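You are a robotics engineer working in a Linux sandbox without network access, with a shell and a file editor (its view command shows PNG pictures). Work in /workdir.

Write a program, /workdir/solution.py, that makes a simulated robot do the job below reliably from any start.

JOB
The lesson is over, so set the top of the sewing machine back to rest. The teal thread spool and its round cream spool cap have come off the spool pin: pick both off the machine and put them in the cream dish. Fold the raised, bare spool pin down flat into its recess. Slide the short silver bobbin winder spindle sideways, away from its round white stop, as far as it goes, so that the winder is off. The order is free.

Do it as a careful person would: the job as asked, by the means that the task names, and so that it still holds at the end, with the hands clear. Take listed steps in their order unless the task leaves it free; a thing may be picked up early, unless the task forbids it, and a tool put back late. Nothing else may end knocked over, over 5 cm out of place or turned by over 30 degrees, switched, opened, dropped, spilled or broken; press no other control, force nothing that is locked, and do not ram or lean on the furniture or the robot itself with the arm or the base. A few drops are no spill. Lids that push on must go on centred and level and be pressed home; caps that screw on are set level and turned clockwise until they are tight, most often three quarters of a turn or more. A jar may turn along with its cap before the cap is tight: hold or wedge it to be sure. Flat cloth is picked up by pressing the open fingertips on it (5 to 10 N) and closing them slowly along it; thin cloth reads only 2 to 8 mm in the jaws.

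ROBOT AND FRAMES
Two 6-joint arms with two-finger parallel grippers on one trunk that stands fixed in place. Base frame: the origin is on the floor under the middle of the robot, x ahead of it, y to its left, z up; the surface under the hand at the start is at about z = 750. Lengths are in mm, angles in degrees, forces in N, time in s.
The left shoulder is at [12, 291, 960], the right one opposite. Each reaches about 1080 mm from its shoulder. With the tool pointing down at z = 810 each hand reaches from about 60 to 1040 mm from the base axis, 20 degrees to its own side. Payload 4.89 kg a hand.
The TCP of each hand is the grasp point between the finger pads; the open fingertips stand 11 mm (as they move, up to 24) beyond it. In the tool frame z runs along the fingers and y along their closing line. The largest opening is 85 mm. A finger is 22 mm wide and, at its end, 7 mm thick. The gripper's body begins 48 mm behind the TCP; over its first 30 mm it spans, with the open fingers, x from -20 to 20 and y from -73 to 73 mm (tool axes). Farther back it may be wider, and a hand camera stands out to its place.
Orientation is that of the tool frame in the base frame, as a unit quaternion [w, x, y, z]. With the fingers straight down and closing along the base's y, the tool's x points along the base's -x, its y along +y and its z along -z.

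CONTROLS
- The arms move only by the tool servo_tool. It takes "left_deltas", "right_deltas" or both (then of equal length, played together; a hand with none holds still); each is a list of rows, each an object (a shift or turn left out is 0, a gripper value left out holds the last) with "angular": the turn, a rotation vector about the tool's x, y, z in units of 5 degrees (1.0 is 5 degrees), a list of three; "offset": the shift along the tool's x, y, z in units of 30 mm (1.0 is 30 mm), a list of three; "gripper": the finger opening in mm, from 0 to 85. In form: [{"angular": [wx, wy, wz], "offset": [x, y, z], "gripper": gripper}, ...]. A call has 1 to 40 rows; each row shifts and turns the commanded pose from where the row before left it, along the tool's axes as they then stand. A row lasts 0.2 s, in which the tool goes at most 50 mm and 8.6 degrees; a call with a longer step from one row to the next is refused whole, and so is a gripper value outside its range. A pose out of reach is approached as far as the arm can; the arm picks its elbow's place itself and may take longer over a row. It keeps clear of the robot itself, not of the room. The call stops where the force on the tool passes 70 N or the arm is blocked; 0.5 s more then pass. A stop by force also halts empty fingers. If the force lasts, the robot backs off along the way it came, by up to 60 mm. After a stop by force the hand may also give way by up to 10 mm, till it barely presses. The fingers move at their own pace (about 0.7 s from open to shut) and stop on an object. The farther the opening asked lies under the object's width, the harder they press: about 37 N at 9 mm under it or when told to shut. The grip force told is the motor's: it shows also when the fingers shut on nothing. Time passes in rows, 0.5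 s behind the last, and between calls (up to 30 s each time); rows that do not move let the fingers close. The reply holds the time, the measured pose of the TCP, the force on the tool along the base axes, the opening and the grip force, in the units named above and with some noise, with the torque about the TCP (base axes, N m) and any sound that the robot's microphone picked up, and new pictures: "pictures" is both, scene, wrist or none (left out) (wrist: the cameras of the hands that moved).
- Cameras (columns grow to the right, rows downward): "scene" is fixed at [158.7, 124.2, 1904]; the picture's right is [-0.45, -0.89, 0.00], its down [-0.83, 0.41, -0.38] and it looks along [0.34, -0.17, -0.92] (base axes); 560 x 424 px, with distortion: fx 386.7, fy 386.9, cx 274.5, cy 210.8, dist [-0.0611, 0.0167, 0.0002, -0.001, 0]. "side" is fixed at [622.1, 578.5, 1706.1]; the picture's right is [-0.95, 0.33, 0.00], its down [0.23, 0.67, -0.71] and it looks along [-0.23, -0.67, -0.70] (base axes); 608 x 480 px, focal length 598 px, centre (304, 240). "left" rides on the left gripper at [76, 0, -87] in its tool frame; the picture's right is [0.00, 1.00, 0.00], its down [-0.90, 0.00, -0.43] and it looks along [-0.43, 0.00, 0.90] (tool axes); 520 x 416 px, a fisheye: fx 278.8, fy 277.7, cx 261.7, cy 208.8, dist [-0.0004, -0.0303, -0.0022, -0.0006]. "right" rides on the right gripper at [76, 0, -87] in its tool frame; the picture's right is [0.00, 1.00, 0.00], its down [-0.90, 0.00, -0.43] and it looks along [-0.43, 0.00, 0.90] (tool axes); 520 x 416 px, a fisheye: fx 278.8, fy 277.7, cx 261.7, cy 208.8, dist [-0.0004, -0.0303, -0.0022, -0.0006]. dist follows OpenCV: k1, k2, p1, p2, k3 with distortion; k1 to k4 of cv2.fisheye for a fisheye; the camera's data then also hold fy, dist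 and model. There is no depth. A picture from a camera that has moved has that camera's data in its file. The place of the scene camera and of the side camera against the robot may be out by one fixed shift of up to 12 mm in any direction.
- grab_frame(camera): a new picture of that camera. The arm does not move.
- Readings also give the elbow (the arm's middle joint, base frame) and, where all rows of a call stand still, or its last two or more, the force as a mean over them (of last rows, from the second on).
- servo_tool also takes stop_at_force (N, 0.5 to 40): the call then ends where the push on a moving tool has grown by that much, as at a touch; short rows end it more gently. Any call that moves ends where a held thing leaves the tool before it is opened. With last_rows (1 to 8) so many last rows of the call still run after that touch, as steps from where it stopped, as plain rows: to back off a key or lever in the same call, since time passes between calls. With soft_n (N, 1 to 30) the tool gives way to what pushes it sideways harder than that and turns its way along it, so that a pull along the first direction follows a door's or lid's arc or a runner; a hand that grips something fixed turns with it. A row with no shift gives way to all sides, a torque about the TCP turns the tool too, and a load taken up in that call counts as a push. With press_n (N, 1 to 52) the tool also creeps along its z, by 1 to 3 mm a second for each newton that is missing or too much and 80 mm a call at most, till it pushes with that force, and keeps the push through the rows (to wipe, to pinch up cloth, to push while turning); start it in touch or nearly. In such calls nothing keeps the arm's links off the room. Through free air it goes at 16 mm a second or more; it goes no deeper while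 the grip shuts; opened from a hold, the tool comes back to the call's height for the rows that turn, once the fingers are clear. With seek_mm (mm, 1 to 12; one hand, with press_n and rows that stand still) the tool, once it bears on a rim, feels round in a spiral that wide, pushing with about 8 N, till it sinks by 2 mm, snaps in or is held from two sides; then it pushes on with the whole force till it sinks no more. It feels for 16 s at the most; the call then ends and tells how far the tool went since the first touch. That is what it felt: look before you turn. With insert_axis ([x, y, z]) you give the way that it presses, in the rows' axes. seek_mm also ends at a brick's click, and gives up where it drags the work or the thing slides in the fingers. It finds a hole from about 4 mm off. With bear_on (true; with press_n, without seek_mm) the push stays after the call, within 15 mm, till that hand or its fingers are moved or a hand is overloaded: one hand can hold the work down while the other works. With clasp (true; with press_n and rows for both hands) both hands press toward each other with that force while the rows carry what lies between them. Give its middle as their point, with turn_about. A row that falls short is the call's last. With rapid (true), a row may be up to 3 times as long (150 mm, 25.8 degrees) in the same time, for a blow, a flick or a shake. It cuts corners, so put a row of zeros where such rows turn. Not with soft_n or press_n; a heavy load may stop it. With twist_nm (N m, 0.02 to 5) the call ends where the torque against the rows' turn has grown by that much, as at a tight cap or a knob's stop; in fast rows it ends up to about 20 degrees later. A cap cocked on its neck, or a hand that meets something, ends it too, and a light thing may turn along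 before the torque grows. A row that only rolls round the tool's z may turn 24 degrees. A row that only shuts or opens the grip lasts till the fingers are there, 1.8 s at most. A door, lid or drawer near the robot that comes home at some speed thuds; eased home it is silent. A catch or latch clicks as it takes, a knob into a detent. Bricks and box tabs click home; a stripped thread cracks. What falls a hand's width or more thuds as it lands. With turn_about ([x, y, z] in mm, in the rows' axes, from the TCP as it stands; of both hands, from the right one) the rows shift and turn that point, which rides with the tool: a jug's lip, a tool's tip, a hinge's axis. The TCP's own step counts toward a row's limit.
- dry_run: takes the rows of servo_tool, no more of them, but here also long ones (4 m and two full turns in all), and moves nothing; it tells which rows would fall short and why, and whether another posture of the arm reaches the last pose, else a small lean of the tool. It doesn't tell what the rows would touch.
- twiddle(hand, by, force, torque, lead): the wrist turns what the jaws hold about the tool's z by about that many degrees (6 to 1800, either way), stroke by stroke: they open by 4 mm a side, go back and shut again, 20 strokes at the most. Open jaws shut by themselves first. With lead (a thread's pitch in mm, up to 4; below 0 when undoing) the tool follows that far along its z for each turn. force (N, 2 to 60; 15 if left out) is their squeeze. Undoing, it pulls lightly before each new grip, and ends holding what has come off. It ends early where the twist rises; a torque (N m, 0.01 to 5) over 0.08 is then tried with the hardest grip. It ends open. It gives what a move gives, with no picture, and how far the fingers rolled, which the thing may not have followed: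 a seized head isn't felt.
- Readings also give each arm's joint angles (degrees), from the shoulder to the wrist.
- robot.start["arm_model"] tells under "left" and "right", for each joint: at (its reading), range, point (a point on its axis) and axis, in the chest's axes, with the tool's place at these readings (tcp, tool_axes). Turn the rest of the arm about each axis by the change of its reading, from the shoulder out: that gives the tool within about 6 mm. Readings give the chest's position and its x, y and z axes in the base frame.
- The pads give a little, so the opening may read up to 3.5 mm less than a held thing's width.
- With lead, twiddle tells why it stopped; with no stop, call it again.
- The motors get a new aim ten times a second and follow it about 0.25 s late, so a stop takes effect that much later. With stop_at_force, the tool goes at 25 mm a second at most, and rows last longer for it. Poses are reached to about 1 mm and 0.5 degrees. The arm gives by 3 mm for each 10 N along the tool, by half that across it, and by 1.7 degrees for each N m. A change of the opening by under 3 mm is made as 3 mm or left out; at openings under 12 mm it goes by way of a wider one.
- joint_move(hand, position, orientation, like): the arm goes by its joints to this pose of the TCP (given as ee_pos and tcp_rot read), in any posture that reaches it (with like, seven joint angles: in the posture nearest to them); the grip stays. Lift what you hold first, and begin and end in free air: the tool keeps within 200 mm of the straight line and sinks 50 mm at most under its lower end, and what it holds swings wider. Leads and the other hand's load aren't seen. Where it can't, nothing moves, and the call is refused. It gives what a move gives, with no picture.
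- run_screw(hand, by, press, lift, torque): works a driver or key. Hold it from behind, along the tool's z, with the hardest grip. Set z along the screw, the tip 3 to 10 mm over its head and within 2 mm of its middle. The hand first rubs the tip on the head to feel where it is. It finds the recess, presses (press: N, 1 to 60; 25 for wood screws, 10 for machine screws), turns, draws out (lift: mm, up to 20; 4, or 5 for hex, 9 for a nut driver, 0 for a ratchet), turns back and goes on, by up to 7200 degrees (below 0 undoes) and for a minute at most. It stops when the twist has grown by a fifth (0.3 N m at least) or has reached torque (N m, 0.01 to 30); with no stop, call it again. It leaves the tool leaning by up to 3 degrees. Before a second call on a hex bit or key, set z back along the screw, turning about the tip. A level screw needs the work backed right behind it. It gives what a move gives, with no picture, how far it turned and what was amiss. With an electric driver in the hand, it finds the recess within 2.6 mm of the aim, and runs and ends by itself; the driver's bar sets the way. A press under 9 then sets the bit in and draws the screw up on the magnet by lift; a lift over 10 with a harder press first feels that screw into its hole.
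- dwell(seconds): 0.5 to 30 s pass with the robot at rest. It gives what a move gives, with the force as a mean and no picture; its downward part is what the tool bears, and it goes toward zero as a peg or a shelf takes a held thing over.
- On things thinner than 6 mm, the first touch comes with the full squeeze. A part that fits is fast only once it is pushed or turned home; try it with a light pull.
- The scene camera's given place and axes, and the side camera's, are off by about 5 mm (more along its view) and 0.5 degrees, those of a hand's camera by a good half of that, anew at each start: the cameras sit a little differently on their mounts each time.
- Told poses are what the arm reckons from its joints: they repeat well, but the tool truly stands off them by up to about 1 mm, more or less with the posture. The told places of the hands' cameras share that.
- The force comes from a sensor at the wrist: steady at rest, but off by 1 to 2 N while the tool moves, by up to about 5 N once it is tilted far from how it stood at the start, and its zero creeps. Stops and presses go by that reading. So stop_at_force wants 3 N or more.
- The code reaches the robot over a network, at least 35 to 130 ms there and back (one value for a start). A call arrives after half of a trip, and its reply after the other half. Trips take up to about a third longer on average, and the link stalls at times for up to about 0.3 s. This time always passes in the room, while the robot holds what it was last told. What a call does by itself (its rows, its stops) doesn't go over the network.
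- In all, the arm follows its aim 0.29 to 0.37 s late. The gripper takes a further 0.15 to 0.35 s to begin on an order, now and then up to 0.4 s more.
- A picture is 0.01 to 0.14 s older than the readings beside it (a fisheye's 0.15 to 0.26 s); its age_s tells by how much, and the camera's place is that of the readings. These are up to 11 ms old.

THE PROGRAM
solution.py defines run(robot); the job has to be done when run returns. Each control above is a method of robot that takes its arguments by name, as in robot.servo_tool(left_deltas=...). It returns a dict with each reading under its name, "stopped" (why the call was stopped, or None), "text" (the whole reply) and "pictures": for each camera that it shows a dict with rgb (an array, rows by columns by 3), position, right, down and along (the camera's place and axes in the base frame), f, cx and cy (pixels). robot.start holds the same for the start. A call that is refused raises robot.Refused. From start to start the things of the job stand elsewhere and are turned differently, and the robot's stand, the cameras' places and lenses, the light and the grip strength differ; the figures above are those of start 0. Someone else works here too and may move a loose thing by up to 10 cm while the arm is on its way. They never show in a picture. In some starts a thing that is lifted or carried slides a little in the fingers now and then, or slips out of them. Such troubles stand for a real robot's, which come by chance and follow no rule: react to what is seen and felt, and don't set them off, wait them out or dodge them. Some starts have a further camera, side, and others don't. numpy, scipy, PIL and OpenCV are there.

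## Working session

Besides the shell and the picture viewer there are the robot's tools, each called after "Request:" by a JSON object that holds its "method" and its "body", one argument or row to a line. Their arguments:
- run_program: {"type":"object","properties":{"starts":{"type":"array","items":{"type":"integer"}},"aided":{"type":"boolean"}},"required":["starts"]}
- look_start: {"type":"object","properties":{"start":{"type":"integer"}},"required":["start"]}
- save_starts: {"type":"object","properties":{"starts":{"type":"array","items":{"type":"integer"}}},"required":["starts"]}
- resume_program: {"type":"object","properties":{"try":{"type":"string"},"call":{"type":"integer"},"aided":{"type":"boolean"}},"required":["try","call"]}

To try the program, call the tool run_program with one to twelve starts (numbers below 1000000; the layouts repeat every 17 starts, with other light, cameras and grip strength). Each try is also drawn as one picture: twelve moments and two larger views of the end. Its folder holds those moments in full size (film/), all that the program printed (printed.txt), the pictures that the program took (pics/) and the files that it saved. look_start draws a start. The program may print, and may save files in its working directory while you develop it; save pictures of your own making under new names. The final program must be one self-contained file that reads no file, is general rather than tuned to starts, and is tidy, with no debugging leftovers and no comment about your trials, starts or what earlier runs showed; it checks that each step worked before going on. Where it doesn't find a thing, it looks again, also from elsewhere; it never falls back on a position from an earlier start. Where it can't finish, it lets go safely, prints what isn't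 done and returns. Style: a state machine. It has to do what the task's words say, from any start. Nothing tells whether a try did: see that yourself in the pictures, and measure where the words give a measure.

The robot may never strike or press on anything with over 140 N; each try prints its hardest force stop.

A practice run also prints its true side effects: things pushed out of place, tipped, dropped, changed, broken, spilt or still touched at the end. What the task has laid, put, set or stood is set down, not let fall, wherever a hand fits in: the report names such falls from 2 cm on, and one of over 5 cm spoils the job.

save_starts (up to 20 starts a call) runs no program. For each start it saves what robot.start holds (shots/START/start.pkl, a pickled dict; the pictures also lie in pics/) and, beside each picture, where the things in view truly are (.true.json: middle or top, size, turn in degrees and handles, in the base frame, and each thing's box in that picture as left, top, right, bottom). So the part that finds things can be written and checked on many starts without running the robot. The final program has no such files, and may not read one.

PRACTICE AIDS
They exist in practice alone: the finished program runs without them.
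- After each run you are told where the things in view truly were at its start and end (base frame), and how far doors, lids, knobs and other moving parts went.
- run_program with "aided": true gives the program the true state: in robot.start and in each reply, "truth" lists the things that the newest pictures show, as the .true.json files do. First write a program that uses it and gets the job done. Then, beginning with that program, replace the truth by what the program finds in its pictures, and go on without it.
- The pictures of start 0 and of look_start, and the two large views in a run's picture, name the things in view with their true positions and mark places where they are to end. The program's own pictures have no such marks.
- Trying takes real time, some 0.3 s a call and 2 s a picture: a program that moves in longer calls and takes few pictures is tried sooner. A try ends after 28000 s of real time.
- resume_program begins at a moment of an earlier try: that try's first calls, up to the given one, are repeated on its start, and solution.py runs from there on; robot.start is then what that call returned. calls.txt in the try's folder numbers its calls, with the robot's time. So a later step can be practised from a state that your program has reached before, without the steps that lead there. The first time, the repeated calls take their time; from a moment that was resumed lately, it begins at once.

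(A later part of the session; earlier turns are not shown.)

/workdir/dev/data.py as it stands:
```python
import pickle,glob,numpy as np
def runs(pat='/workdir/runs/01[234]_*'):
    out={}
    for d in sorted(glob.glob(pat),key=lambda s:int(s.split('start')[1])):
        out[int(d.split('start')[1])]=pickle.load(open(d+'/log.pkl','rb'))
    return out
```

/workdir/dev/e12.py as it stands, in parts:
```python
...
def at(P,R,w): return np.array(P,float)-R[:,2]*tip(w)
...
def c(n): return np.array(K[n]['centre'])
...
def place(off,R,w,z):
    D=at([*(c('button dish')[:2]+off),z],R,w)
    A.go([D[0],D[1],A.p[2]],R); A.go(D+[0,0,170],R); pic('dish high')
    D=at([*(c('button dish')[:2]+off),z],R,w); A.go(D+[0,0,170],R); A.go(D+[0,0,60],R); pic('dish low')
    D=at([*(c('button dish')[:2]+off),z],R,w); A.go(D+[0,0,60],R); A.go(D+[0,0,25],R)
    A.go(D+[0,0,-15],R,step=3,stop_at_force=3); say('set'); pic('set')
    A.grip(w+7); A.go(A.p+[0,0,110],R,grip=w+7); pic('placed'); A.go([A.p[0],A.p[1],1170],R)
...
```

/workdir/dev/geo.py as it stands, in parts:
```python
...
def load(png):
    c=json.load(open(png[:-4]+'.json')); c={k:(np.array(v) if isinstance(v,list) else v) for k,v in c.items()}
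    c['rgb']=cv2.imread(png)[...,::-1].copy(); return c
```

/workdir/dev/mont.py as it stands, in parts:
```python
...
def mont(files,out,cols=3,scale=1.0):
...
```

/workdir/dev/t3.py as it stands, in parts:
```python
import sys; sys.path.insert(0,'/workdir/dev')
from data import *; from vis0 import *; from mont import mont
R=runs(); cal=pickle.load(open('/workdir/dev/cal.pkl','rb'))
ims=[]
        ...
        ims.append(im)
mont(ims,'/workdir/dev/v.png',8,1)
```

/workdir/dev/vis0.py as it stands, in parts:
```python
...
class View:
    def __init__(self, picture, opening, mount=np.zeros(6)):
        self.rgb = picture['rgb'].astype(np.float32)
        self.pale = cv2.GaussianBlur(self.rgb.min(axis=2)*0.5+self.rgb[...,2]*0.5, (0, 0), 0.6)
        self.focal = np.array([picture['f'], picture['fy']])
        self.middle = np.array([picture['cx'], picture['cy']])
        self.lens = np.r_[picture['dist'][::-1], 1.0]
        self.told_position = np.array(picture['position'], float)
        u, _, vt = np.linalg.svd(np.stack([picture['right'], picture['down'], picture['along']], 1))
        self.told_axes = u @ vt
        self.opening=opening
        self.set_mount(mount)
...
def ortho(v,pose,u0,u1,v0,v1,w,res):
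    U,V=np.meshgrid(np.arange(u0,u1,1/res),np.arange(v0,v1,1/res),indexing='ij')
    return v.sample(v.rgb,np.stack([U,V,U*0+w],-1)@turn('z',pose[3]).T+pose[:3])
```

```bash
cd /workdir; cat > dev/t4.py <<'E'
import sys; sys.path.insert(0,'/workdir/dev')
from data import *; from vis0 import *; from mont import mont
R=runs(); cal=pickle.load(open('/workdir/dev/cal.pkl','rb'))
K=R[17][-1][2]
for k in ['bobbin cover','accessory drawer','presser foot','power switch','handwheel','stitch length dial','stitch selector dial','reverse lever']: print(k,np.array(K[k]['centre'])-[628,-12,1044.5],K[k].get('size'),[np.array(h)-[628,-12,1044.5] for h in K[k].get('handles',[])])
zb=K['bobbin cover']['centre'][2]-1044.5
ims=[]
for s,lab,k in ((8,'v0',0),(8,'dish high',1),(4,'dish high',1)):
    l=[l for l in R[s] if l[0]==lab][k]; pose,m=cal[s]; v=View(l[1],l[4],m)
    box=(-200,60,-200,320);res=1.7
    im=np.clip(ortho(v,pose,*box,zb,res),0,255).astype(np.uint8)[...,::-1].copy(); u0,u1,v0,v1=box
    for u in range(u0,u1,20):
        for vv in range(v0,v1,20): cv2.circle(im,(int((vv-v0)*res),int((u-u0)*res)),1,(0,0,255),-1)
        cv2.putText(im,str(u),(0,int((u-u0)*res)+4),0,0.4,(255,255,0),1)
    for vv in range(v0,v1,40): cv2.putText(im,str(vv),(int((vv-v0)*res)-10,12),0,0.4,(255,255,0),1)
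    ims.append(im)
ims.append(cv2.imread('/workdir/shots/8/pics/000_side.png') if glob.glob('/workdir/shots/8/pics/000_side.png') else cv2.imread('/workdir/shots/8/pics/000_scene.png'))
mont(ims,'/workdir/dev/v.png',2,1)
E
python3 dev/t4.py
```

```text
bobbin cover [ -88.   203.  -222.5] None [array([-112. ,  203. , -224.5])]
accessory drawer [ -62.    87.  -266.5] None [array([-130. ,   87. , -255.5])]
presser foot [ -28.   203.  -189.5] None []
power switch [ -42.  -134.  -189.5] None []
handwheel [ -23.  -141.   -57.5] None [array([ -23. , -142. ,  -57.5])]
stitch length dial [-97.  -28.  -60.5] None [array([-98. , -28. , -60.5])]
stitch selector dial [ -97.   -59.  -140.5] None [array([ -98. ,  -59. , -140.5])]
reverse lever [ -96.   -11.  -134.5] None []
```

View /workdir/dev/v.png

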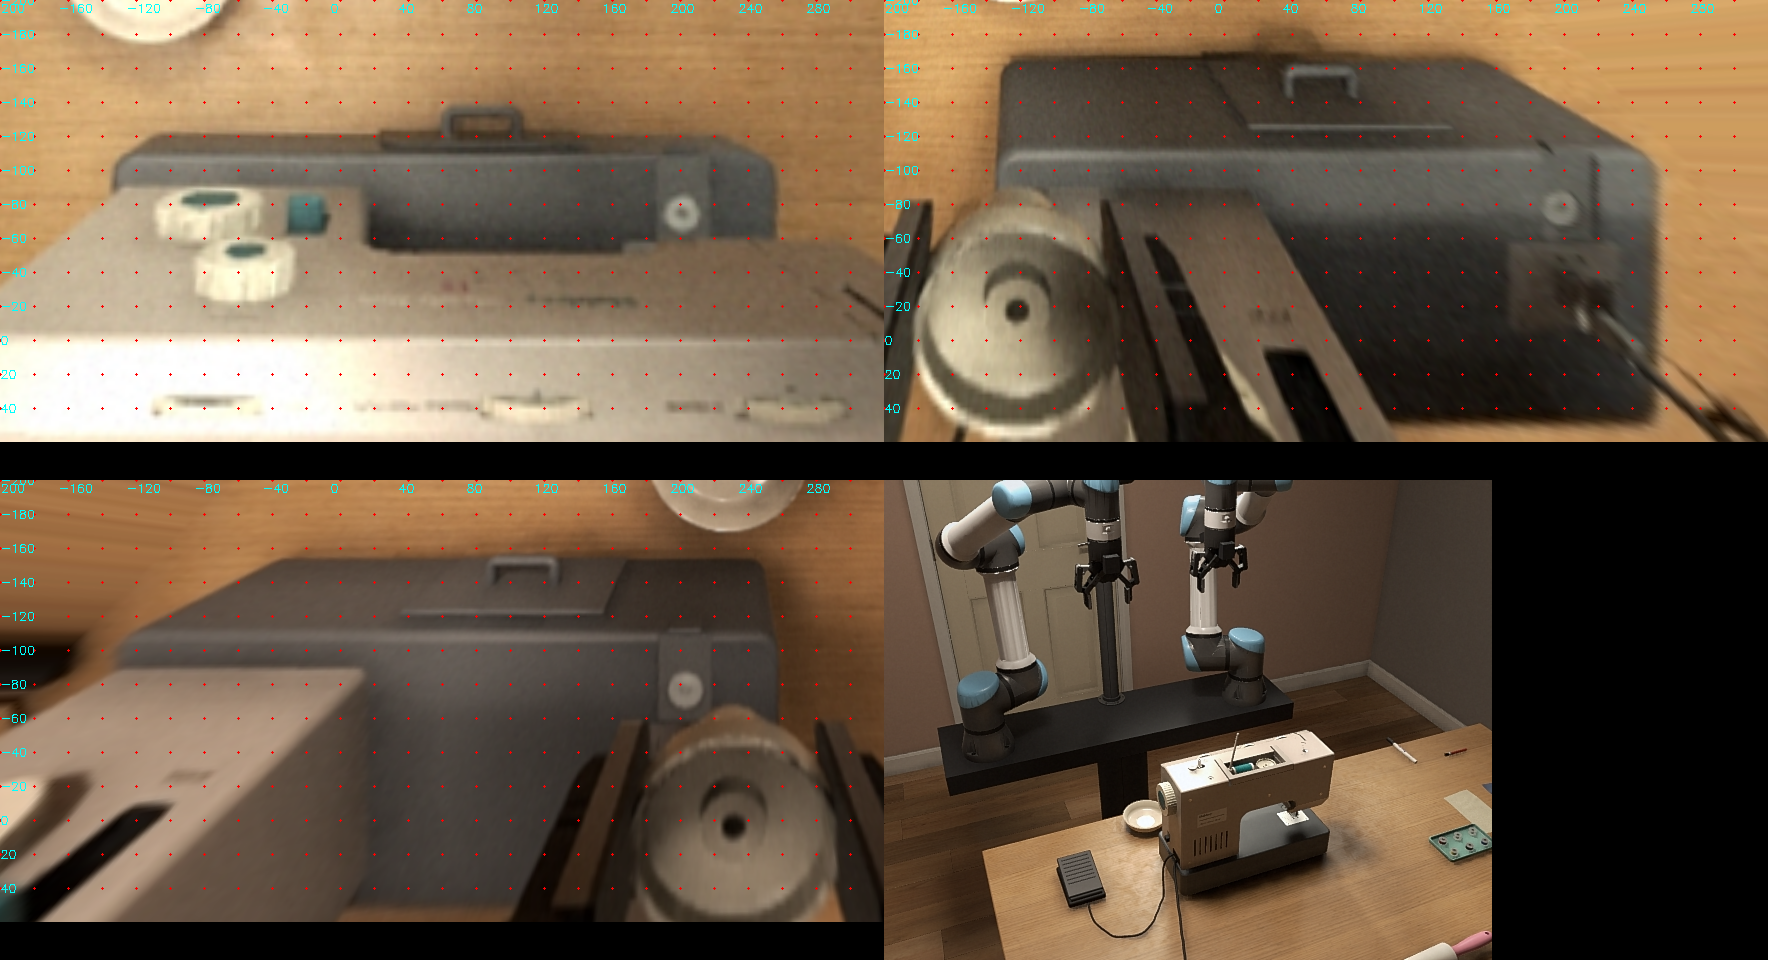

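```bash
cd /workdir; cat > src/a_vision.py <<'E'
"""Sets the top of a sewing machine back to rest, with the left hand and its camera.

Lengths are in mm, angles in degrees, forces in N. The machine's own frame has its origin on
the top face, over the hinge of the spool pin: x points to the machine's rear, y along the
recess and z up.
"""
from collections import Counter
from dataclasses import dataclass
from itertools import product

import cv2
import numpy as np
from scipy.optimize import least_squares
from scipy.spatial.transform import Rotation

UP = np.array([0.0, 0.0, 1.0])

# The robot.
TABLE_Z = 750.0
CAMERA_AT = np.array([76.0, 0.0, -87.0])
CAMERA_AXES = np.array([[0.0, 1.0, 0.0], [-0.903, 0.0, -0.430], [-0.430, 0.0, 0.903]]).T
MOUNT_SPREAD = np.array([3.0, 3.0, 3.0, 0.35, 0.35, 0.35])
WIDE_OPEN = 85.0

# The machine, in its own frame. A box is its lowest and its highest corner.
MACHINE_HEIGHT = 294.5
RECESS = np.array([[-25.0, -4.0, -26.5], [24.0, 124.0, 0.0]])
HEAD = np.array([[-88.0, -128.0, -150.0], [37.0, 245.0, 0.0]])
BED = np.array([[-110.0, -135.0, -MACHINE_HEIGHT], [54.0, 259.0, -222.5]])
HINGE = np.array([0.0, 0.0, -2.5])
PIN_LENGTH, PIN_RADIUS = 92.0, 3.0
SPINDLE_ON = np.array([-34.2, -57.0, 0.0])
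SPINDLE_TRAVEL, SPINDLE_HEIGHT, SPINDLE_RADIUS = 7.0, 17.5, 3.0

# The loose things.
SPOOL_RADIUS, SPOOL_LENGTH = 13.0, 48.0
THREAD_RADIUS, THREAD_LENGTH = 12.5, 38.0
CAP_RADIUS, CAP_HEIGHT, CAP_HOLE_RADIUS = 21.5, 13.0, 2.7
DISH_RADIUS, DISH_HEIGHT, DISH_FLOOR = 57.3, 34.0, 7.0


# ------------------------------------------------------------------------------- geometry

def unit(vectors):
    return vectors / (np.linalg.norm(vectors, axis=-1, keepdims=True) + 1e-12)


def turn(axis, angle):
    return Rotation.from_euler(axis, angle, degrees=True).as_matrix()


def heading(angle):
    return turn('z', angle)[:, 0]


def wrap(angle, period):
    return (angle + period / 2) % period - period / 2


def spacing(a, b):
    """The level distance between two points."""
    return float(np.linalg.norm((a - b)[:2]))


def over(box, point, margin=0.0):
    return bool(np.all(point[:2] > box[0, :2] - margin) and np.all(point[:2] < box[1, :2] + margin))


def tip_reach(opening):
    """How far the fingertips stand beyond the TCP."""
    return np.sqrt(57.15 ** 2 - (opening / 2 - 4.9) ** 2) - 32.04


@dataclass
class Machine:
    origin: np.ndarray
    yaw: float

    def to_base(self, points):
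        return np.asarray(points, float) @ turn('z', self.yaw).T + self.origin

    def to_own(self, points):
        return (points - self.origin) @ turn('z', self.yaw)

    @property
    def table_z(self):
        return self.origin[2] - MACHINE_HEIGHT

    def supports(self, eye, ray, height):
        """The points of a ray that lie `height` over a face on which a thing can rest."""
        points = []
        for face in (RECESS, HEAD, BED, None):
            level = -MACHINE_HEIGHT if face is None else face[int(face is not RECESS), 2]
            distance = (self.origin[2] + level + height - eye[2]) / min(ray[2], -1e-6)
            point = eye + distance * ray
            own = self.to_own(point)
            fits = not over(BED, own) if face is None else over(face, own)
            if fits and 0 < distance < 900:
                points.append(point)
        return points


@dataclass
class Thing:
    """A spool or a cap: its middle and the direction of its axis."""
    centre: np.ndarray
    axis: np.ndarray


# ------------------------------------------------------------------------------- pictures

class View:
    """A picture from the hand's fisheye camera, with the place from which it was taken."""

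    def __init__(self, picture, opening, mount):
        red, green, blue = cv2.split(cv2.GaussianBlur(picture['rgb'].astype(np.float32), (0, 0), 0.6))
        self.pale = blue
        self.teal = np.minimum(green, blue) - red
        self.teal_mask = (self.teal > 0.13 * (green + red) + 4).astype(np.uint8)
        self.focal = np.array([picture['f'], picture['fy']])
        self.middle = np.array([picture['cx'], picture['cy']])
        self.lens = np.r_[np.asarray(picture['dist'])[::-1], 1.0]
        told_axes = np.stack([picture['right'], picture['down'], picture['along']], axis=1)
        self.told = np.array(picture['position'], float), Rotation.from_matrix(told_axes).as_matrix()
        self.opening = opening
        self.remount(mount)

    def remount(self, mount):
        """Corrects the told place of the camera by a shift and a turn in its own axes."""
        position, axes = self.told
        self.eye = position + axes @ mount[:3]
        self.axes = axes @ Rotation.from_rotvec(mount[3:], degrees=True).as_matrix()

    def pixels(self, points):
        local = (points - self.eye) @ self.axes
        radius = np.hypot(local[..., 0], local[..., 1]) + 1e-9
        angle = np.minimum(np.arctan2(radius, local[..., 2]), 1.4)
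        bent = angle * np.polyval(self.lens, angle ** 2)
        return self.middle + self.focal * local[..., :2] * (bent / radius)[..., None]

    def ray(self, pixel):
        offset = (pixel - self.middle) / self.focal
        bent = angle = np.linalg.norm(offset)
        for _ in range(10):
            angle = bent / np.polyval(self.lens, angle ** 2)
        return self.axes @ np.r_[unit(offset) * np.sin(angle), np.cos(angle)]

    def sample(self, image, points):
        pixels = self.pixels(points).astype(np.float32)
        return cv2.remap(image, pixels, None, cv2.INTER_LINEAR, borderMode=cv2.BORDER_REPLICATE)

    def shows(self, points):
        """Which points lie inside the picture and are not behind the gripper."""
        pixels = self.pixels(points)
        shown = np.all((pixels > 2) & (pixels < np.array(self.pale.shape[::-1]) - 3), axis=-1)
        shown &= np.linalg.norm((pixels - self.middle) / self.focal, axis=-1) < 0.98
        rays = (points - self.eye) @ self.axes @ CAMERA_AXES.T
        for finger_side in (11.0, -11.0):
            hit = CAMERA_AT + rays * (finger_side - CAMERA_AT[0]) / np.minimum(rays[..., :1], -1e-6)
            back = tip_reach(self.opening) + 4 - hit[..., 2]
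            aside = np.abs(hit[..., 1]) - self.opening / 2
            shown &= ~((back > 0) & (aside > -4) & (aside < 14 + 0.6 * back) | (back > 55))
        return shown


# An outline is an array of short strokes (count, 2, 3), each with its bright side on its left.

def strokes(points):
    return np.stack([points[:-1], points[1:]], axis=1)


def line(start, end, stroke=4.0):
    count = int(np.linalg.norm(np.subtract(end, start)) / stroke) + 2
    return strokes(np.linspace(start, end, count))


def arc(centre, radius, first, last, count):
    angles = np.radians(np.linspace(first, last, count + 1))
    radius = radius / np.cos((angles[1] - angles[0]) / 2)
    return strokes(np.asarray(centre) + radius * np.c_[np.cos(angles), np.sin(angles), 0 * angles])


def trace_edges(view, image, outline, reach):
    """Seeks each stroke's edge within `reach` pixels. Returns camera rays and their contrasts."""
    middles = outline.mean(axis=1)
    sights = middles - view.eye
    pixel = np.linalg.norm(sights, axis=1, keepdims=True) / view.focal[0]
    across = unit(np.cross(outline[:, 1] - outline[:, 0], sights)) * pixel
    offsets = np.arange(-3 * reach - 3, 3 * reach + 4) / 3
    profiles = view.sample(image, middles[:, None] + offsets[:, None] * across[:, None])
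    rises = profiles[:, 6:] - profiles[:, :-6]
    best = rises.argmax(axis=1)
    peak = np.clip(best, 2, rises.shape[1] - 3)
    before, rise, after = (rises[np.arange(len(peak)), peak + k] for k in (-2, 0, 2))
    shifts = offsets[peak + 3] + (before - after) / np.minimum(before - 2 * rise + after, -1e-3) / 3
    rays = (sights + shifts[:, None] * across) @ view.axes
    return unit(rays), np.where((best == peak) & view.shows(middles), rise, 0.0)


def fit_outline(views, outline_of, guess, spread, reaches, channel='pale', mount=None):
    """Fits the parameters of an outline to the edges in the views.

    With `mount` the camera's mounting is fitted too, as six further parameters.
    Returns the parameters and the share of the visible strokes that lie on an edge.
    """
    size = len(guess)
    values = prior = np.asarray(guess, float)
    if mount is not None:
        values, prior, spread = np.r_[guess, mount], np.r_[guess, np.zeros(6)], np.r_[spread, MOUNT_SPREAD]

    def misses(trial):
        result = []
        for view, (rays, contrasts) in zip(views, traced):
            if mount is not None:
                view.remount(trial[size:])
            outline = outline_of(trial[:size], view)
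            normals = unit(np.cross(outline[:, 1] - outline[:, 0], outline[:, 0] - view.eye))
            result.append(((rays @ view.axes.T * normals).sum(axis=1) * view.focal[0])[contrasts > 5])
        return np.concatenate(result)

    def costs(trial):
        scaled = misses(trial) / 0.6
        return np.r_[0.6 * np.sign(scaled) * np.sqrt(np.log1p(scaled ** 2)), (trial - prior) / spread]

    for reach in reaches:
        traced = [trace_edges(view, getattr(view, channel), outline_of(values[:size], view), reach)
                  for view in views]
        values = least_squares(costs, values, x_scale=np.minimum(spread, 3.0), max_nfev=30).x
    on_edge = np.sum(np.abs(misses(values)) < 1.0)
    shown = [view.shows(outline_of(values[:size], view).mean(axis=1)) for view in views]
    return values, on_edge / max(np.sum(shown), 0.5 * np.size(shown))


class Plan:
    """A level plane as a view shows it, for matching outlines all over it."""

    def __init__(self, view, middle, half_size, cell):
        steps = np.arange(-half_size, half_size, cell)
        self.cell = cell
        self.points = middle + np.stack(np.meshgrid(steps, steps, [0.0], indexing='ij'), axis=-1)[:, :, 0]
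        pale = view.sample(view.pale, self.points)
        slopes = np.stack(np.gradient(cv2.GaussianBlur(pale, (0, 0), 0.7)), axis=-1)
        slopes /= np.linalg.norm(slopes, axis=-1, keepdims=True) + 0.03 * pale[..., None] + 1.0
        self.slopes = (slopes * view.shows(self.points)[..., None]).astype(np.float32)

    def match(self, outline):
        """How well the outline's strokes meet edges, for each place of its origin: -1 to 1."""
        cells = np.round(outline.mean(axis=1)[:, :2] / self.cell).astype(int)
        normals = unit(np.cross(UP, outline[:, 1] - outline[:, 0]))[:, :2] / len(outline)
        half = np.abs(cells).max()
        kernel = np.zeros((2 * half + 1, 2 * half + 1, 2), np.float32)
        np.add.at(kernel, tuple((cells + half).T), normals)
        return sum(cv2.filter2D(self.slopes[..., k], -1, kernel[..., k], borderType=cv2.BORDER_CONSTANT)
                   for k in (0, 1))

    def peaks(self, scores, count, least):
        """The best local maxima, as (score, point)."""
        local = (scores == cv2.dilate(scores, np.ones((9, 9), np.uint8))) & (scores > least)
        return sorted(zip(scores[local], self.points[local]), key=lambda peak: -peak[0])[:count]


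# ---------------------------------------------------------------------- finding the things

MACHINE_OUTLINE = np.concatenate([
    line((34.5, -120, 0), (34.5, -24, 0)),                # rear edge
    line((34.5, 146, 0), (34.5, 238, 0)),
    line((36.8, -14, 2.7), (36.8, 135, 2.7)),             # carrying handle
    line((-58, -128, 0), (28, -128, 0)),                  # ends
    line((28, 245.1, 0), (-58, 245.1, 0)),
    line((-25.1, 6, 0), (-25.1, 118, 0)),                 # front edge of the recess
    line((-39, 210.7, 0), (-60, 210.7, 0), 3.0),          # slot of the take-up lever
    line((-60, 214.4, 0), (-39, 214.4, 0), 3.0),
    arc((4.2, 188, 1.5), 5.2, 360, 0, 10),                # thread guide
    arc((-34.2, -52.1, 0), 6.5, 170, 10, 7),              # slot of the winder
])
DISH_OUTLINE = arc((0, 0, 0), DISH_RADIUS, 0, 360, 60)
CAP_OUTLINE = arc((0, 0, 0), CAP_RADIUS, 0, 360, 40)
CAP_HOLE_OUTLINE = arc((0, 0, 0), CAP_HOLE_RADIUS, 360, 0, 12)


def fit_machine(views, machine, height_spread, reaches, mount=None):
    """Returns the fitted machine, the fitted camera mounting and the quality of the fit."""
    values, quality = fit_outline(
        views, lambda pose, view: Machine(pose[:3], pose[3]).to_base(MACHINE_OUTLINE),
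        np.r_[machine.origin, machine.yaw], [30.0, 30.0, height_spread, 10.0], reaches, mount=mount)
    return Machine(values[:3], values[3]), values[4:], quality


def find_machine(view):
    plan = Plan(view, np.r_[view.eye[:2] + [100, 0], TABLE_Z + MACHINE_HEIGHT], 400, 4.0)
    guesses = [(score, Machine(point, yaw)) for yaw in np.arange(-180.0, 180.0, 3.0)
               for score, point in plan.peaks(plan.match(MACHINE_OUTLINE @ turn('z', yaw).T), 1, 0.15)]
    guesses.sort(key=lambda guess: -guess[0])
    fits = [fit_machine([view], guess, 6.0, (7, 4, 3)) for _, guess in guesses[:5]]
    machine, _, quality = max(fits, key=lambda fit: fit[2], default=(None, None, 0.0))
    return machine if quality > 0.55 else None


def find_dish(view, machine):
    """The middle of the dish's rim."""
    plan = Plan(view, np.r_[view.eye[:2], machine.table_z + DISH_HEIGHT], 480, 3.0)
    best, best_quality = None, 0.6
    for _, point in plan.peaks(plan.match(DISH_OUTLINE), 4, 0.2):
        centre, quality = fit_outline([view], lambda place, _: DISH_OUTLINE + place,
                                      point, [20.0, 20.0, 1.0], (5, 3))
        if quality > best_quality and not over(BED, machine.to_own(centre)):
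            best, best_quality = centre, quality
    return best


def direction(yaw, rise):
    return turn('z', yaw) @ turn('y', -rise)[:, 0]


def thread_outline(pose, view):
    """The border of the thread that a view shows of a spool at (x, y, z, yaw, rise)."""
    centre, axis = pose[:3], direction(*pose[3:])
    towards = view.eye - centre
    towards = towards - axis * (towards @ axis)
    limit = np.arccos(min(THREAD_RADIUS / np.linalg.norm(towards), 0.9))
    ends, sweep = np.linspace(1, -1, 13), np.linspace(1, -1, 9)
    lengthwise = np.r_[np.ones(9), ends[1:], -np.ones(8), -ends[1:]] * THREAD_LENGTH / 2
    around = np.r_[sweep, -np.ones(12), -sweep[1:], np.ones(12)] * limit
    radial = (np.outer(np.cos(around), unit(towards)) + np.outer(np.sin(around), unit(np.cross(axis, towards))))
    return strokes(centre + np.outer(lengthwise, axis) + THREAD_RADIUS * radial)


def overlap(view, blob, pose):
    """Intersection over union of a teal blob and the thread of a spool at a pose."""
    drawn = np.zeros_like(blob)
    corners = np.round(8 * view.pixels(thread_outline(pose, view)[:, 0])).astype(np.int32)
    cv2.fillPoly(drawn, [corners], 1, shift=3)
    return np.count_nonzero(drawn & blob) / max(np.count_nonzero(drawn | blob), 1)


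def find_spool(views, machine):
    """Seeks the spool in the last view and fits it to all of them."""
    view = views[-1]
    count, labels, stats, middles = cv2.connectedComponentsWithStats(view.teal_mask)
    best, best_quality = None, 0.6
    for label in np.flatnonzero(stats[1:, cv2.CC_STAT_AREA] > 60) + 1:
        blob, ray = (labels == label).astype(np.uint8), view.ray(middles[label])
        poses = [np.r_[point, yaw, 0.0] for point in machine.supports(view.eye, ray, SPOOL_RADIUS)
                 for yaw in range(0, 180, 15)]
        poses += [np.r_[point, 0.0, 90.0] for point in machine.supports(view.eye, ray, SPOOL_LENGTH / 2)]
        scores = [overlap(view, blob, pose) for pose in poses]
        if max(scores, default=0.0) < 0.5:
            continue
        pose, quality = fit_outline(views, thread_outline, poses[int(np.argmax(scores))],
                                    [15.0, 15.0, 5.0, 20.0, 8.0], (9, 5, 3), channel='teal')
        if quality > best_quality and overlap(view, blob, pose) > 0.65:
            best, best_quality = Thing(pose[:3], direction(*pose[3:])), quality
    return best
E
cat > dev/t5.py <<'E'
import sys,time; sys.path[:0]=['/workdir/dev','/workdir/src']
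from data import *; from a_vision import *
np.set_printoptions(precision=2,suppress=True,linewidth=200)
R=runs(); out={}
for s,L in R.items():
    piv=np.array(L[1][2]['spool pin']['pivot'])+[0,0,2.5]
    vs=[View(l[1],l[4],np.zeros(6)) for l in L[:4]]
    t=time.time(); m=find_machine(vs[0]); t1=time.time()-t
    if m is None: print(s,'none'); continue
    q0=fit_machine(vs[:1],m,6,(3,))[2]
    m0=m; m=Machine(np.r_[m.origin[:2],1044.5],m.yaw)
    m,mount,q=fit_machine(vs,m,0.5,(14,9,5,3,3),np.zeros(6))
    out[s]=(m.origin,m.yaw,mount)
    qs=[fit_machine([View(l[1],l[4],mount)],m,0.3,(5,3)) for l in L if l[0] in('well','v3','end')]
    print(s,'%.1f'%t1,m0.origin-piv,'%.2f %.2f'%(m0.yaw,q0),'|',m.origin-piv,'%.2f'%m.yaw,mount,'%.2f'%q,np.array([x[2] for x in qs]).min().round(2),np.abs([x[0].origin-m.origin for x in qs]).max(0))
pickle.dump(out,open('/workdir/dev/cal2.pkl','wb'))
E
time python3 dev/t5.py
```

```text
1 0.8 [-2.13 -2.13 -6.35] 0.02 0.84 | [-0.9  -0.67 -0.11] 0.21 [ 2.3   1.41 -5.4  -0.31 -0.12 -0.12] 0.92 0.89 [0.52 0.47 0.23]
2 0.7 [-0.15 -5.62 -2.81] 0.30 0.93 | [0.92 0.51 0.11] 0.20 [ 3.89  1.25 -3.28 -0.22  0.32  0.08] 0.94 0.82 [0.29 0.23 0.25]
3 0.7 [-3.09 -3.16 -1.03] -0.13 0.91 | [0.09 0.4  0.16] 0.26 [ 2.38  1.54  0.02 -0.23  0.18 -0.33] 0.93 0.84 [0.39 0.21 0.11]
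4 0.7 [-4.51  1.23 -1.15] -0.47 0.92 | [-0.6  -0.87 -0.18] 0.03 [-2.02  2.51  0.27 -0.14 -0.02 -0.37] 0.93 0.83 [0.26 0.32 0.09]
5 0.8 [-0.71  5.67  3.58] 0.15 0.94 | [0.19 0.9  0.36] 0.19 [-4.05  0.    3.33  0.1  -0.11 -0.04] 0.95 0.82 [0.43 0.19 0.08]
6 0.8 [-2.35  1.8   3.2 ] 0.25 0.94 | [0.92 0.97 0.05] 0.14 [-0.82  0.39  3.76 -0.23  0.02  0.07] 0.96 0.84 [0.3  0.49 0.21]
7 0.7 [ 0.82 -0.55 -2.06] 0.27 0.92 | [0.51 0.8  0.2 ] 0.17 [ 1.15  0.99 -2.4   0.01  0.02  0.2 ] 0.92 0.84 [0.1  0.21 0.21]
8 0.8 [ 2.03  0.65 -3.11] -0.02 0.83 | [ 0.44  0.34 -0.21] 0.21 [-1.12 -0.82 -3.52 -0.07  0.08 -0.12] 0.89 0.88 [0.37 0.15 0.2 ]
9 0.7 [-1.68 -0.91  0.22] -0.03 0.93 | [-0.29  1.19  0.04] 0.14 [ 0.02  2.6   0.05  0.28  0.29 -0.16] 0.93 0.86 [0.43 0.48 0.15]
10 0.8 [-1.14  0.44 -3.24] -0.00 0.85 | [-0.11  0.68  0.04] 0.28 [-0.98 -0.1  -3.47 -0.28  0.14 -0.19] 0.93 0.85 [0.3  0.37 0.05]
11 0.7 [-2.53 -1.53 -0.87] 0.06 0.89 | [-0.03  1.08 -0.64] 0.14 [ 3.2   1.76  0.88 -0.08 -0.08 -0.03] 0.93 0.81 [0.14 0.35 0.18]
12 0.8 [-3.85 -2.32  0.85] -0.16 0.93 | [-0.02  0.24 -0.79] 0.15 [ 2.48 -0.06  2.41 -0.33  0.05 -0.3 ] 0.96 0.82 [0.39 0.45 0.12]
13 0.8 [-4.46 -3.89  1.52] -0.26 0.92 | [-1.   -0.91 -0.07] 0.06 [ 0.98  1.    2.31 -0.18  0.36 -0.33] 0.93 0.82 [0.78 0.21 0.2 ]
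14 0.8 [ 2.91 -2.15  0.29] -0.25 0.94 | [1.16 0.63 0.33] 0.06 [ 1.91 -1.37 -1.35  0.14  0.15 -0.28] 0.94 0.83 [0.27 0.25 0.11]
15 0.7 [-3.64  3.51  1.27] 0.15 0.92 | [0.54 1.08 0.96] 0.21 [-2.8   2.94  1.75 -0.13  0.09 -0.07] 0.94 0.85 [0.39 0.47 0.54]
16 0.8 [-5.39 -0.25 -0.44] -0.22 0.81 | [-1.36 -0.29  0.11] 0.18 [ 0.29  0.85  0.67 -0.46 -0.04 -0.28] 0.90 0.85 [0.32 0.38 0.27]
17 0.8 [-0.54 -3.12 -4.86] 0.00 0.91 | [-1.02  0.26  0.09] 0.12 [ 0.71  1.16 -4.78 -0.08  0.41 -0.09] 0.91 0.82 [0.3  0.11 0.09]
real	0m18.443s
user	0m18.182s
sys	0m0.263s
```

```bash
cd /workdir; cat > dev/t6.py <<'E'
import sys,time; sys.path[:0]=['/workdir/dev','/workdir/src']
from data import *; from a_vision import *
np.set_printoptions(precision=2,suppress=True,linewidth=220)
R=runs(); cal=pickle.load(open('/workdir/dev/cal2.pkl','rb'))
def tr(l,n): return np.array(l[2][n]['centre'])
import collections
D=collections.defaultdict(list); S=collections.defaultdict(list)
for s,L in R.items():
    o,yaw,mount=cal[s]; m=Machine(o,yaw); off=o-(np.array(L[1][2]['spool pin']['pivot'])+[0,0,2.5]); c=collections.Counter()
    V={}
    for l in L:
        key=l[0]+str(c[l[0]]); c[l[0]]+=1; v=View(l[1],l[4],mount); V[key]=v
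        if l[0] in('v0','dish high','dish low','set','placed'):
            d=find_dish(v,m); D[key].append(np.full(3,np.nan) if d is None else d-tr(l,'button dish')-off-[0,0,17])
        if key in('v00','v10','v20','v30','well0','near spool0','placed0','placed1','dish high1','dish low1','well1','well3','end0'):
            sp=find_spool([v],m); S[key].append(np.full(5,np.nan) if sp is None else np.r_[sp.centre-tr(l,'thread spool')-off,sp.axis[[0,2]]*57])
        if key=='v30':
            sp=find_spool([V['v20'],v],m); S['two'].append(np.full(5,np.nan) if sp is None else np.r_[sp.centre-tr(l,'thread spool')-off,sp.axis[[0,2]]*57])
for T in (D,S):
  for k,a in T.items():
    a=np.array(a); print('%-12s miss %2d'%(k,np.isnan(a[:,0]).sum()),np.nanmean(a,0),np.nanstd(a,0),np.nanmax(np.abs(a),0))
  print()
E
time python3 dev/t6.py 2>&1 | grep -v Warn
```

```text
  a=np.array(a); print('%-12s miss %2d'%(k,np.isnan(a[:,0]).sum()),np.nanmean(a,0),np.nanstd(a,0),np.nanmax(np.abs(a),0))
  var = nanvar(a, axis=axis, dtype=dtype, out=out, ddof=ddof,
  a=np.array(a); print('%-12s miss %2d'%(k,np.isnan(a[:,0]).sum()),np.nanmean(a,0),np.nanstd(a,0),np.nanmax(np.abs(a),0))
v00          miss  0 [-0.5  -0.79  0.69] [0.42 0.8  0.09] [1.24 2.35 0.81]
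dish high0   miss  0 [-1.42 -0.67  0.53] [0.19 0.27 0.18] [1.76 1.32 0.79]
dish low0    miss  0 [-1.16 -0.47 -0.43] [0.17 0.29 0.14] [1.58 1.04 0.75]
set0         miss  0 [-1.03 -0.48 -0.77] [0.25 0.33 0.14] [1.47 1.31 1.01]
placed0      miss  0 [-1.29 -0.54  0.05] [0.26 0.32 0.23] [1.7  1.49 0.49]
dish high1   miss  0 [-1.26 -0.7   0.16] [0.32 0.33 0.22] [2.03 1.57 0.61]
dish low1    miss  0 [-1.06 -0.45 -0.88] [0.31 0.33 0.13] [1.99 1.37 1.2 ]
set1         miss  9 [-0.79 -0.33 -1.27] [0.33 0.28 0.18] [1.24 0.78 1.5 ]
placed1      miss  0 [-1.16 -0.61 -0.52] [0.35 0.32 0.18] [1.98 1.04 0.76]

v00          miss  0 [-0.02 -0.81 -0.04  0.31 -0.84] [2.01 0.63 1.96 1.26 1.16] [3.94 2.   3.71 2.92 3.08]
v10          miss  8 [ 0.83 -0.69  2.53  0.69 -1.45] [1.88 0.39 3.19 1.09 1.46] [5.81 1.56 6.26 2.87 3.68]
v20          miss  0 [ 0.12 -0.84 -0.86  0.64 -0.61] [1.32 0.24 3.17 0.5  0.96] [2.14 1.45 5.52 1.62 2.73]
v30          miss  0 [-0.58 -4.91 -5.6   0.43 -3.82] [0.21 0.61 0.87 0.28 0.4 ] [1.05 6.02 7.08 1.09 4.4 ]
two          miss  0 [-0.48 -1.07 -0.4   0.81 -1.22] [0.23 0.21 0.88 0.35 0.51] [0.92 1.45 2.36 1.38 1.96]
well0        miss  1 [-0.06 -1.07 -0.5   0.22 -1.23] [1.18 0.4  2.9  0.53 1.5 ] [2.18 1.93 4.61 1.02 4.06]
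near spool0  miss 17 [nan nan nan nan nan] [nan nan nan nan nan] [nan nan nan nan nan]
placed0      miss  0 [  3.54  -1.79 -11.1   -0.62   1.39] [0.59 0.94 1.44 0.76 1.61] [ 4.66  2.55 13.88  2.31  3.6 ]
well1        miss  8 [-2.6  -0.87 -7.15 -0.    0.53] [1.01 1.83 1.07 0.7  1.08] [3.77 4.03 8.39 1.12 2.08]
dish high1   miss  0 [ 29.59  -1.88 -10.6   -0.33   1.18] [106.37   1.08   1.75   0.87   1.78] [455.09   4.67  13.62   2.29   3.62]
dish low1    miss  1 [ 2.69 -1.33 -5.29 -0.19  0.17] [0.55 1.59 0.64 0.66 0.67] [3.69 2.96 6.07 1.32 1.17]
placed1      miss  0 [ 3.48 -1.69 -8.64  0.07  0.38] [1.34 1.35 1.36 0.77 0.97] [ 8.54  3.06 11.08  2.11  2.  ]
well3        miss  8 [-3.23 -0.69 -6.82  1.16  0.48] [0.83 1.76 0.97 1.43 1.  ] [4.31 3.82 8.52 3.45 1.61]
end0         miss 12 [-2.63  2.45 -7.87  1.73  1.55] [0.51 2.03 1.11 1.1  1.02] [3.32 4.45 8.58 3.28 3.58]

real	0m27.791s
user	0m27.520s
sys	0m0.563s
```

```bash
cd /workdir; cat > dev/t7.py <<'E'
import sys,time; sys.path[:0]=['/workdir/dev','/workdir/src']
from data import *; import a_vision as A; from a_vision import *
np.set_printoptions(precision=2,suppress=True,linewidth=220)
R=runs(); cal=pickle.load(open('/workdir/dev/cal2.pkl','rb'))
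def tr(l,n): return np.array(l[2][n]['centre'])
import collections
S=collections.defaultdict(list); P=collections.defaultdict(list)
def ol(p,v):
    A.THREAD_RADIUS,A.THREAD_LENGTH=p[5:]; return thread_outline(p[:5],v)
for s,L in R.items():
    o,yaw,mount=cal[s]; m=Machine(o,yaw); off=o-(np.array(L[1][2]['spool pin']['pivot'])+[0,0,2.5]); c=collections.Counter()
    for l in L:
        key=l[0]+str(c[l[0]]); c[l[0]]+=1; v=View(l[1],l[4],mount)
        if key in('v00','v20','v30','well0','placed0','placed1','dish high1','dish low1'):
          for ch in ('teal','tn'):
            rgb=cv2.GaussianBlur(l[1]['rgb'].astype(np.float32),(0,0),0.6); v.tn=200*v.teal/(rgb[...,0]+rgb[...,1]+60)
            t=tr(l,'thread spool')+off
            p,q=fit_outline([v],ol,np.r_[t,90,0,12.5,38],[5,5,.01,5,.01,3,3],(5,3,3),ch); S[key+ch].append(np.r_[p[:3]-t,p[3:]-[90,0,0,0],q])
        if key in('v00','v20','v30','well0','well1','well2','placed1') and s>3:
            t=tr(l,'spool cap')+off+[0,0,6]
            # centre by hole+ring
            p,q=fit_outline([v],lambda p,_:np.concatenate([CAP_OUTLINE,CAP_HOLE_OUTLINE])+p,t,[3,3,.01],(3,2))
            ph,qh=fit_outline([v],lambda p,_:CAP_HOLE_OUTLINE+p,t,[3,3,.01],(3,2))
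            r=np.arange(0,27,1.0); a=np.radians(np.arange(0,360,10))
            pts=p+r[:,None,None]*np.stack([np.cos(a),np.sin(a),0*a],-1)[None]
            pr=np.median(v.sample(v.pale,pts),axis=1); P[key].append(np.r_[pr/pr[10]*100]); S['cap'+key].append(np.r_[p-t,q,ph-p,qh])
for k,a in sorted(S.items()): a=np.array(a); print('%-14s'%k,a.mean(0),a.std(0))
for k,a in P.items(): print('%-8s'%k,np.mean(a,0).round().astype(int))
E
time python3 dev/t7.py 2>&1 | grep -v Warn
```

```text
capplaced1     [ 0.35 -0.59  0.    0.55 -0.25  0.03 -0.    0.99] [0.41 0.43 0.   0.07 0.13 0.17 0.   0.03]
capv00         [ 1.05 -0.98  0.    0.75 -1.34  0.13 -0.    1.  ] [0.19 0.27 0.   0.07 0.26 0.24 0.   0.  ]
capv20         [ 0.75 -0.94  0.    0.72 -0.99  0.01 -0.    1.  ] [0.33 0.19 0.   0.11 0.29 0.21 0.   0.  ]
capv30         [-0.11 -1.21  0.    0.64 -0.11  0.52 -0.    0.85] [0.08 0.54 0.   0.04 0.26 0.27 0.   0.17]
capwell0       [ 0.53  0.15  0.    0.68 -0.88 -0.73 -0.    1.  ] [0.36 0.45 0.   0.09 0.26 0.23 0.   0.  ]
capwell1       [ 0.32 -0.64  0.    0.77 -0.36  0.05 -0.    1.  ] [0.39 0.42 0.   0.06 0.14 0.17 0.   0.  ]
capwell2       [ 0.82 -0.69  0.    0.68 -0.77  0.05 -0.    0.98] [0.41 0.34 0.   0.11 0.29 0.23 0.   0.06]
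dish high1teal [-0.23 -1.01  0.    0.15 -0.   11.72 39.04  1.  ] [0.42 0.32 0.   0.33 0.   0.17 0.18 0.  ]
dish high1tn   [-0.22 -1.01 -0.    0.17  0.   11.34 38.14  1.  ] [0.39 0.33 0.   0.32 0.   0.17 0.27 0.  ]
dish low1teal  [-0.28 -0.76  0.    0.07 -0.   11.99 39.42  0.99] [0.53 0.35 0.   0.34 0.   0.12 0.17 0.05]
dish low1tn    [-0.22 -0.76  0.    0.22  0.   11.67 38.89  0.99] [0.52 0.35 0.   0.39 0.   0.17 0.24 0.05]
placed0teal    [-0.32 -0.85  0.    0.11 -0.   11.76 39.07  1.  ] [0.4  0.33 0.   0.39 0.   0.13 0.21 0.  ]
placed0tn      [-0.37 -0.84 -0.    0.21 -0.   11.31 38.19  1.  ] [0.41 0.34 0.   0.34 0.   0.12 0.25 0.  ]
placed1teal    [-0.17 -0.88  0.   -0.21 -0.   11.87 39.26  0.99] [0.24 0.32 0.   0.69 0.   0.12 0.23 0.02]
placed1tn      [-0.1  -0.88  0.   -0.21  0.   11.63 38.57  1.  ] [0.22 0.32 0.   0.74 0.   0.13 0.28 0.01]
v00teal        [ 0.14 -0.99  0.   -0.31  0.   11.43 38.8   0.98] [1.21 0.34 0.   0.49 0.   0.67 0.36 0.02]
v00tn          [ 0.46 -1.06  0.   -0.21  0.   11.61 37.45  1.  ] [1.37 0.28 0.   0.39 0.   0.33 0.44 0.01]
v20teal        [ 0.04 -1.15  0.   -0.38  0.   11.66 39.13  1.  ] [0.36 0.18 0.   0.37 0.   0.14 0.2  0.  ]
v20tn          [ 0.03 -1.22  0.   -0.49  0.   11.57 38.25  1.  ] [0.32 0.18 0.   0.19 0.   0.09 0.26 0.  ]
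v30teal        [-0.56 -1.28  0.   -0.61  0.   11.83 38.88  0.95] [0.2  0.61 0.   0.22 0.   0.12 0.21 0.01]
v30tn          [-0.61 -1.42  0.   -0.91  0.   11.73 37.74  0.93] [0.24 0.64 0.   0.18 0.   0.09 0.28 0.02]
well0teal      [ 0.12 -1.17  0.    0.24  0.   11.56 39.11  1.  ] [0.61 0.37 0.   0.28 0.   0.58 0.3  0.01]
well0tn        [-0.05 -1.2   0.    0.33 -0.   11.57 38.27  1.  ] [0.36 0.37 0.   0.32 0.   0.11 0.26 0.  ]
v00      [ 60  65  78  91  98 100 101 100 100 100 100 100  99  99  99  98  97  95  91  88  85  78  64  48  38  37  38]
v20      [ 43  48  68  94 105 107 105 101  98  98 100 101 101 101 100 100  99  97  89  82  82  80  61  43  37  38  41]
v30      [ 20  27  55  92 108 109 107 100  93  97 100 100  99  97  95  93  91  89  84  77  81  75  56  35  25  27  32]
well0    [ 48  53  72  96 106 107 106 103  99  98 100 101 101 100 100  99  98  94  85  80  82  78  59  37  33  35  38]
well1    [ 38  43  64  93 108 109 107 101  96  98 100 101 101 102 102 101 101  99  94  84  85  85  66  44  37  41  44]
well2    [ 41  46  66  92 103 105 104 100  98  99 100 100 100 100  99  98  97  95  90  83  85  86  66  46  40  40  43]
placed1  [ 37  41  59  88 100 102 101  97  96  98 100 100 101 100 100 100  99  98  93  86  84  90  89  83  81  81  83]
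real	0m12.800s
user	0m12.799s
sys	0m0.147s
```

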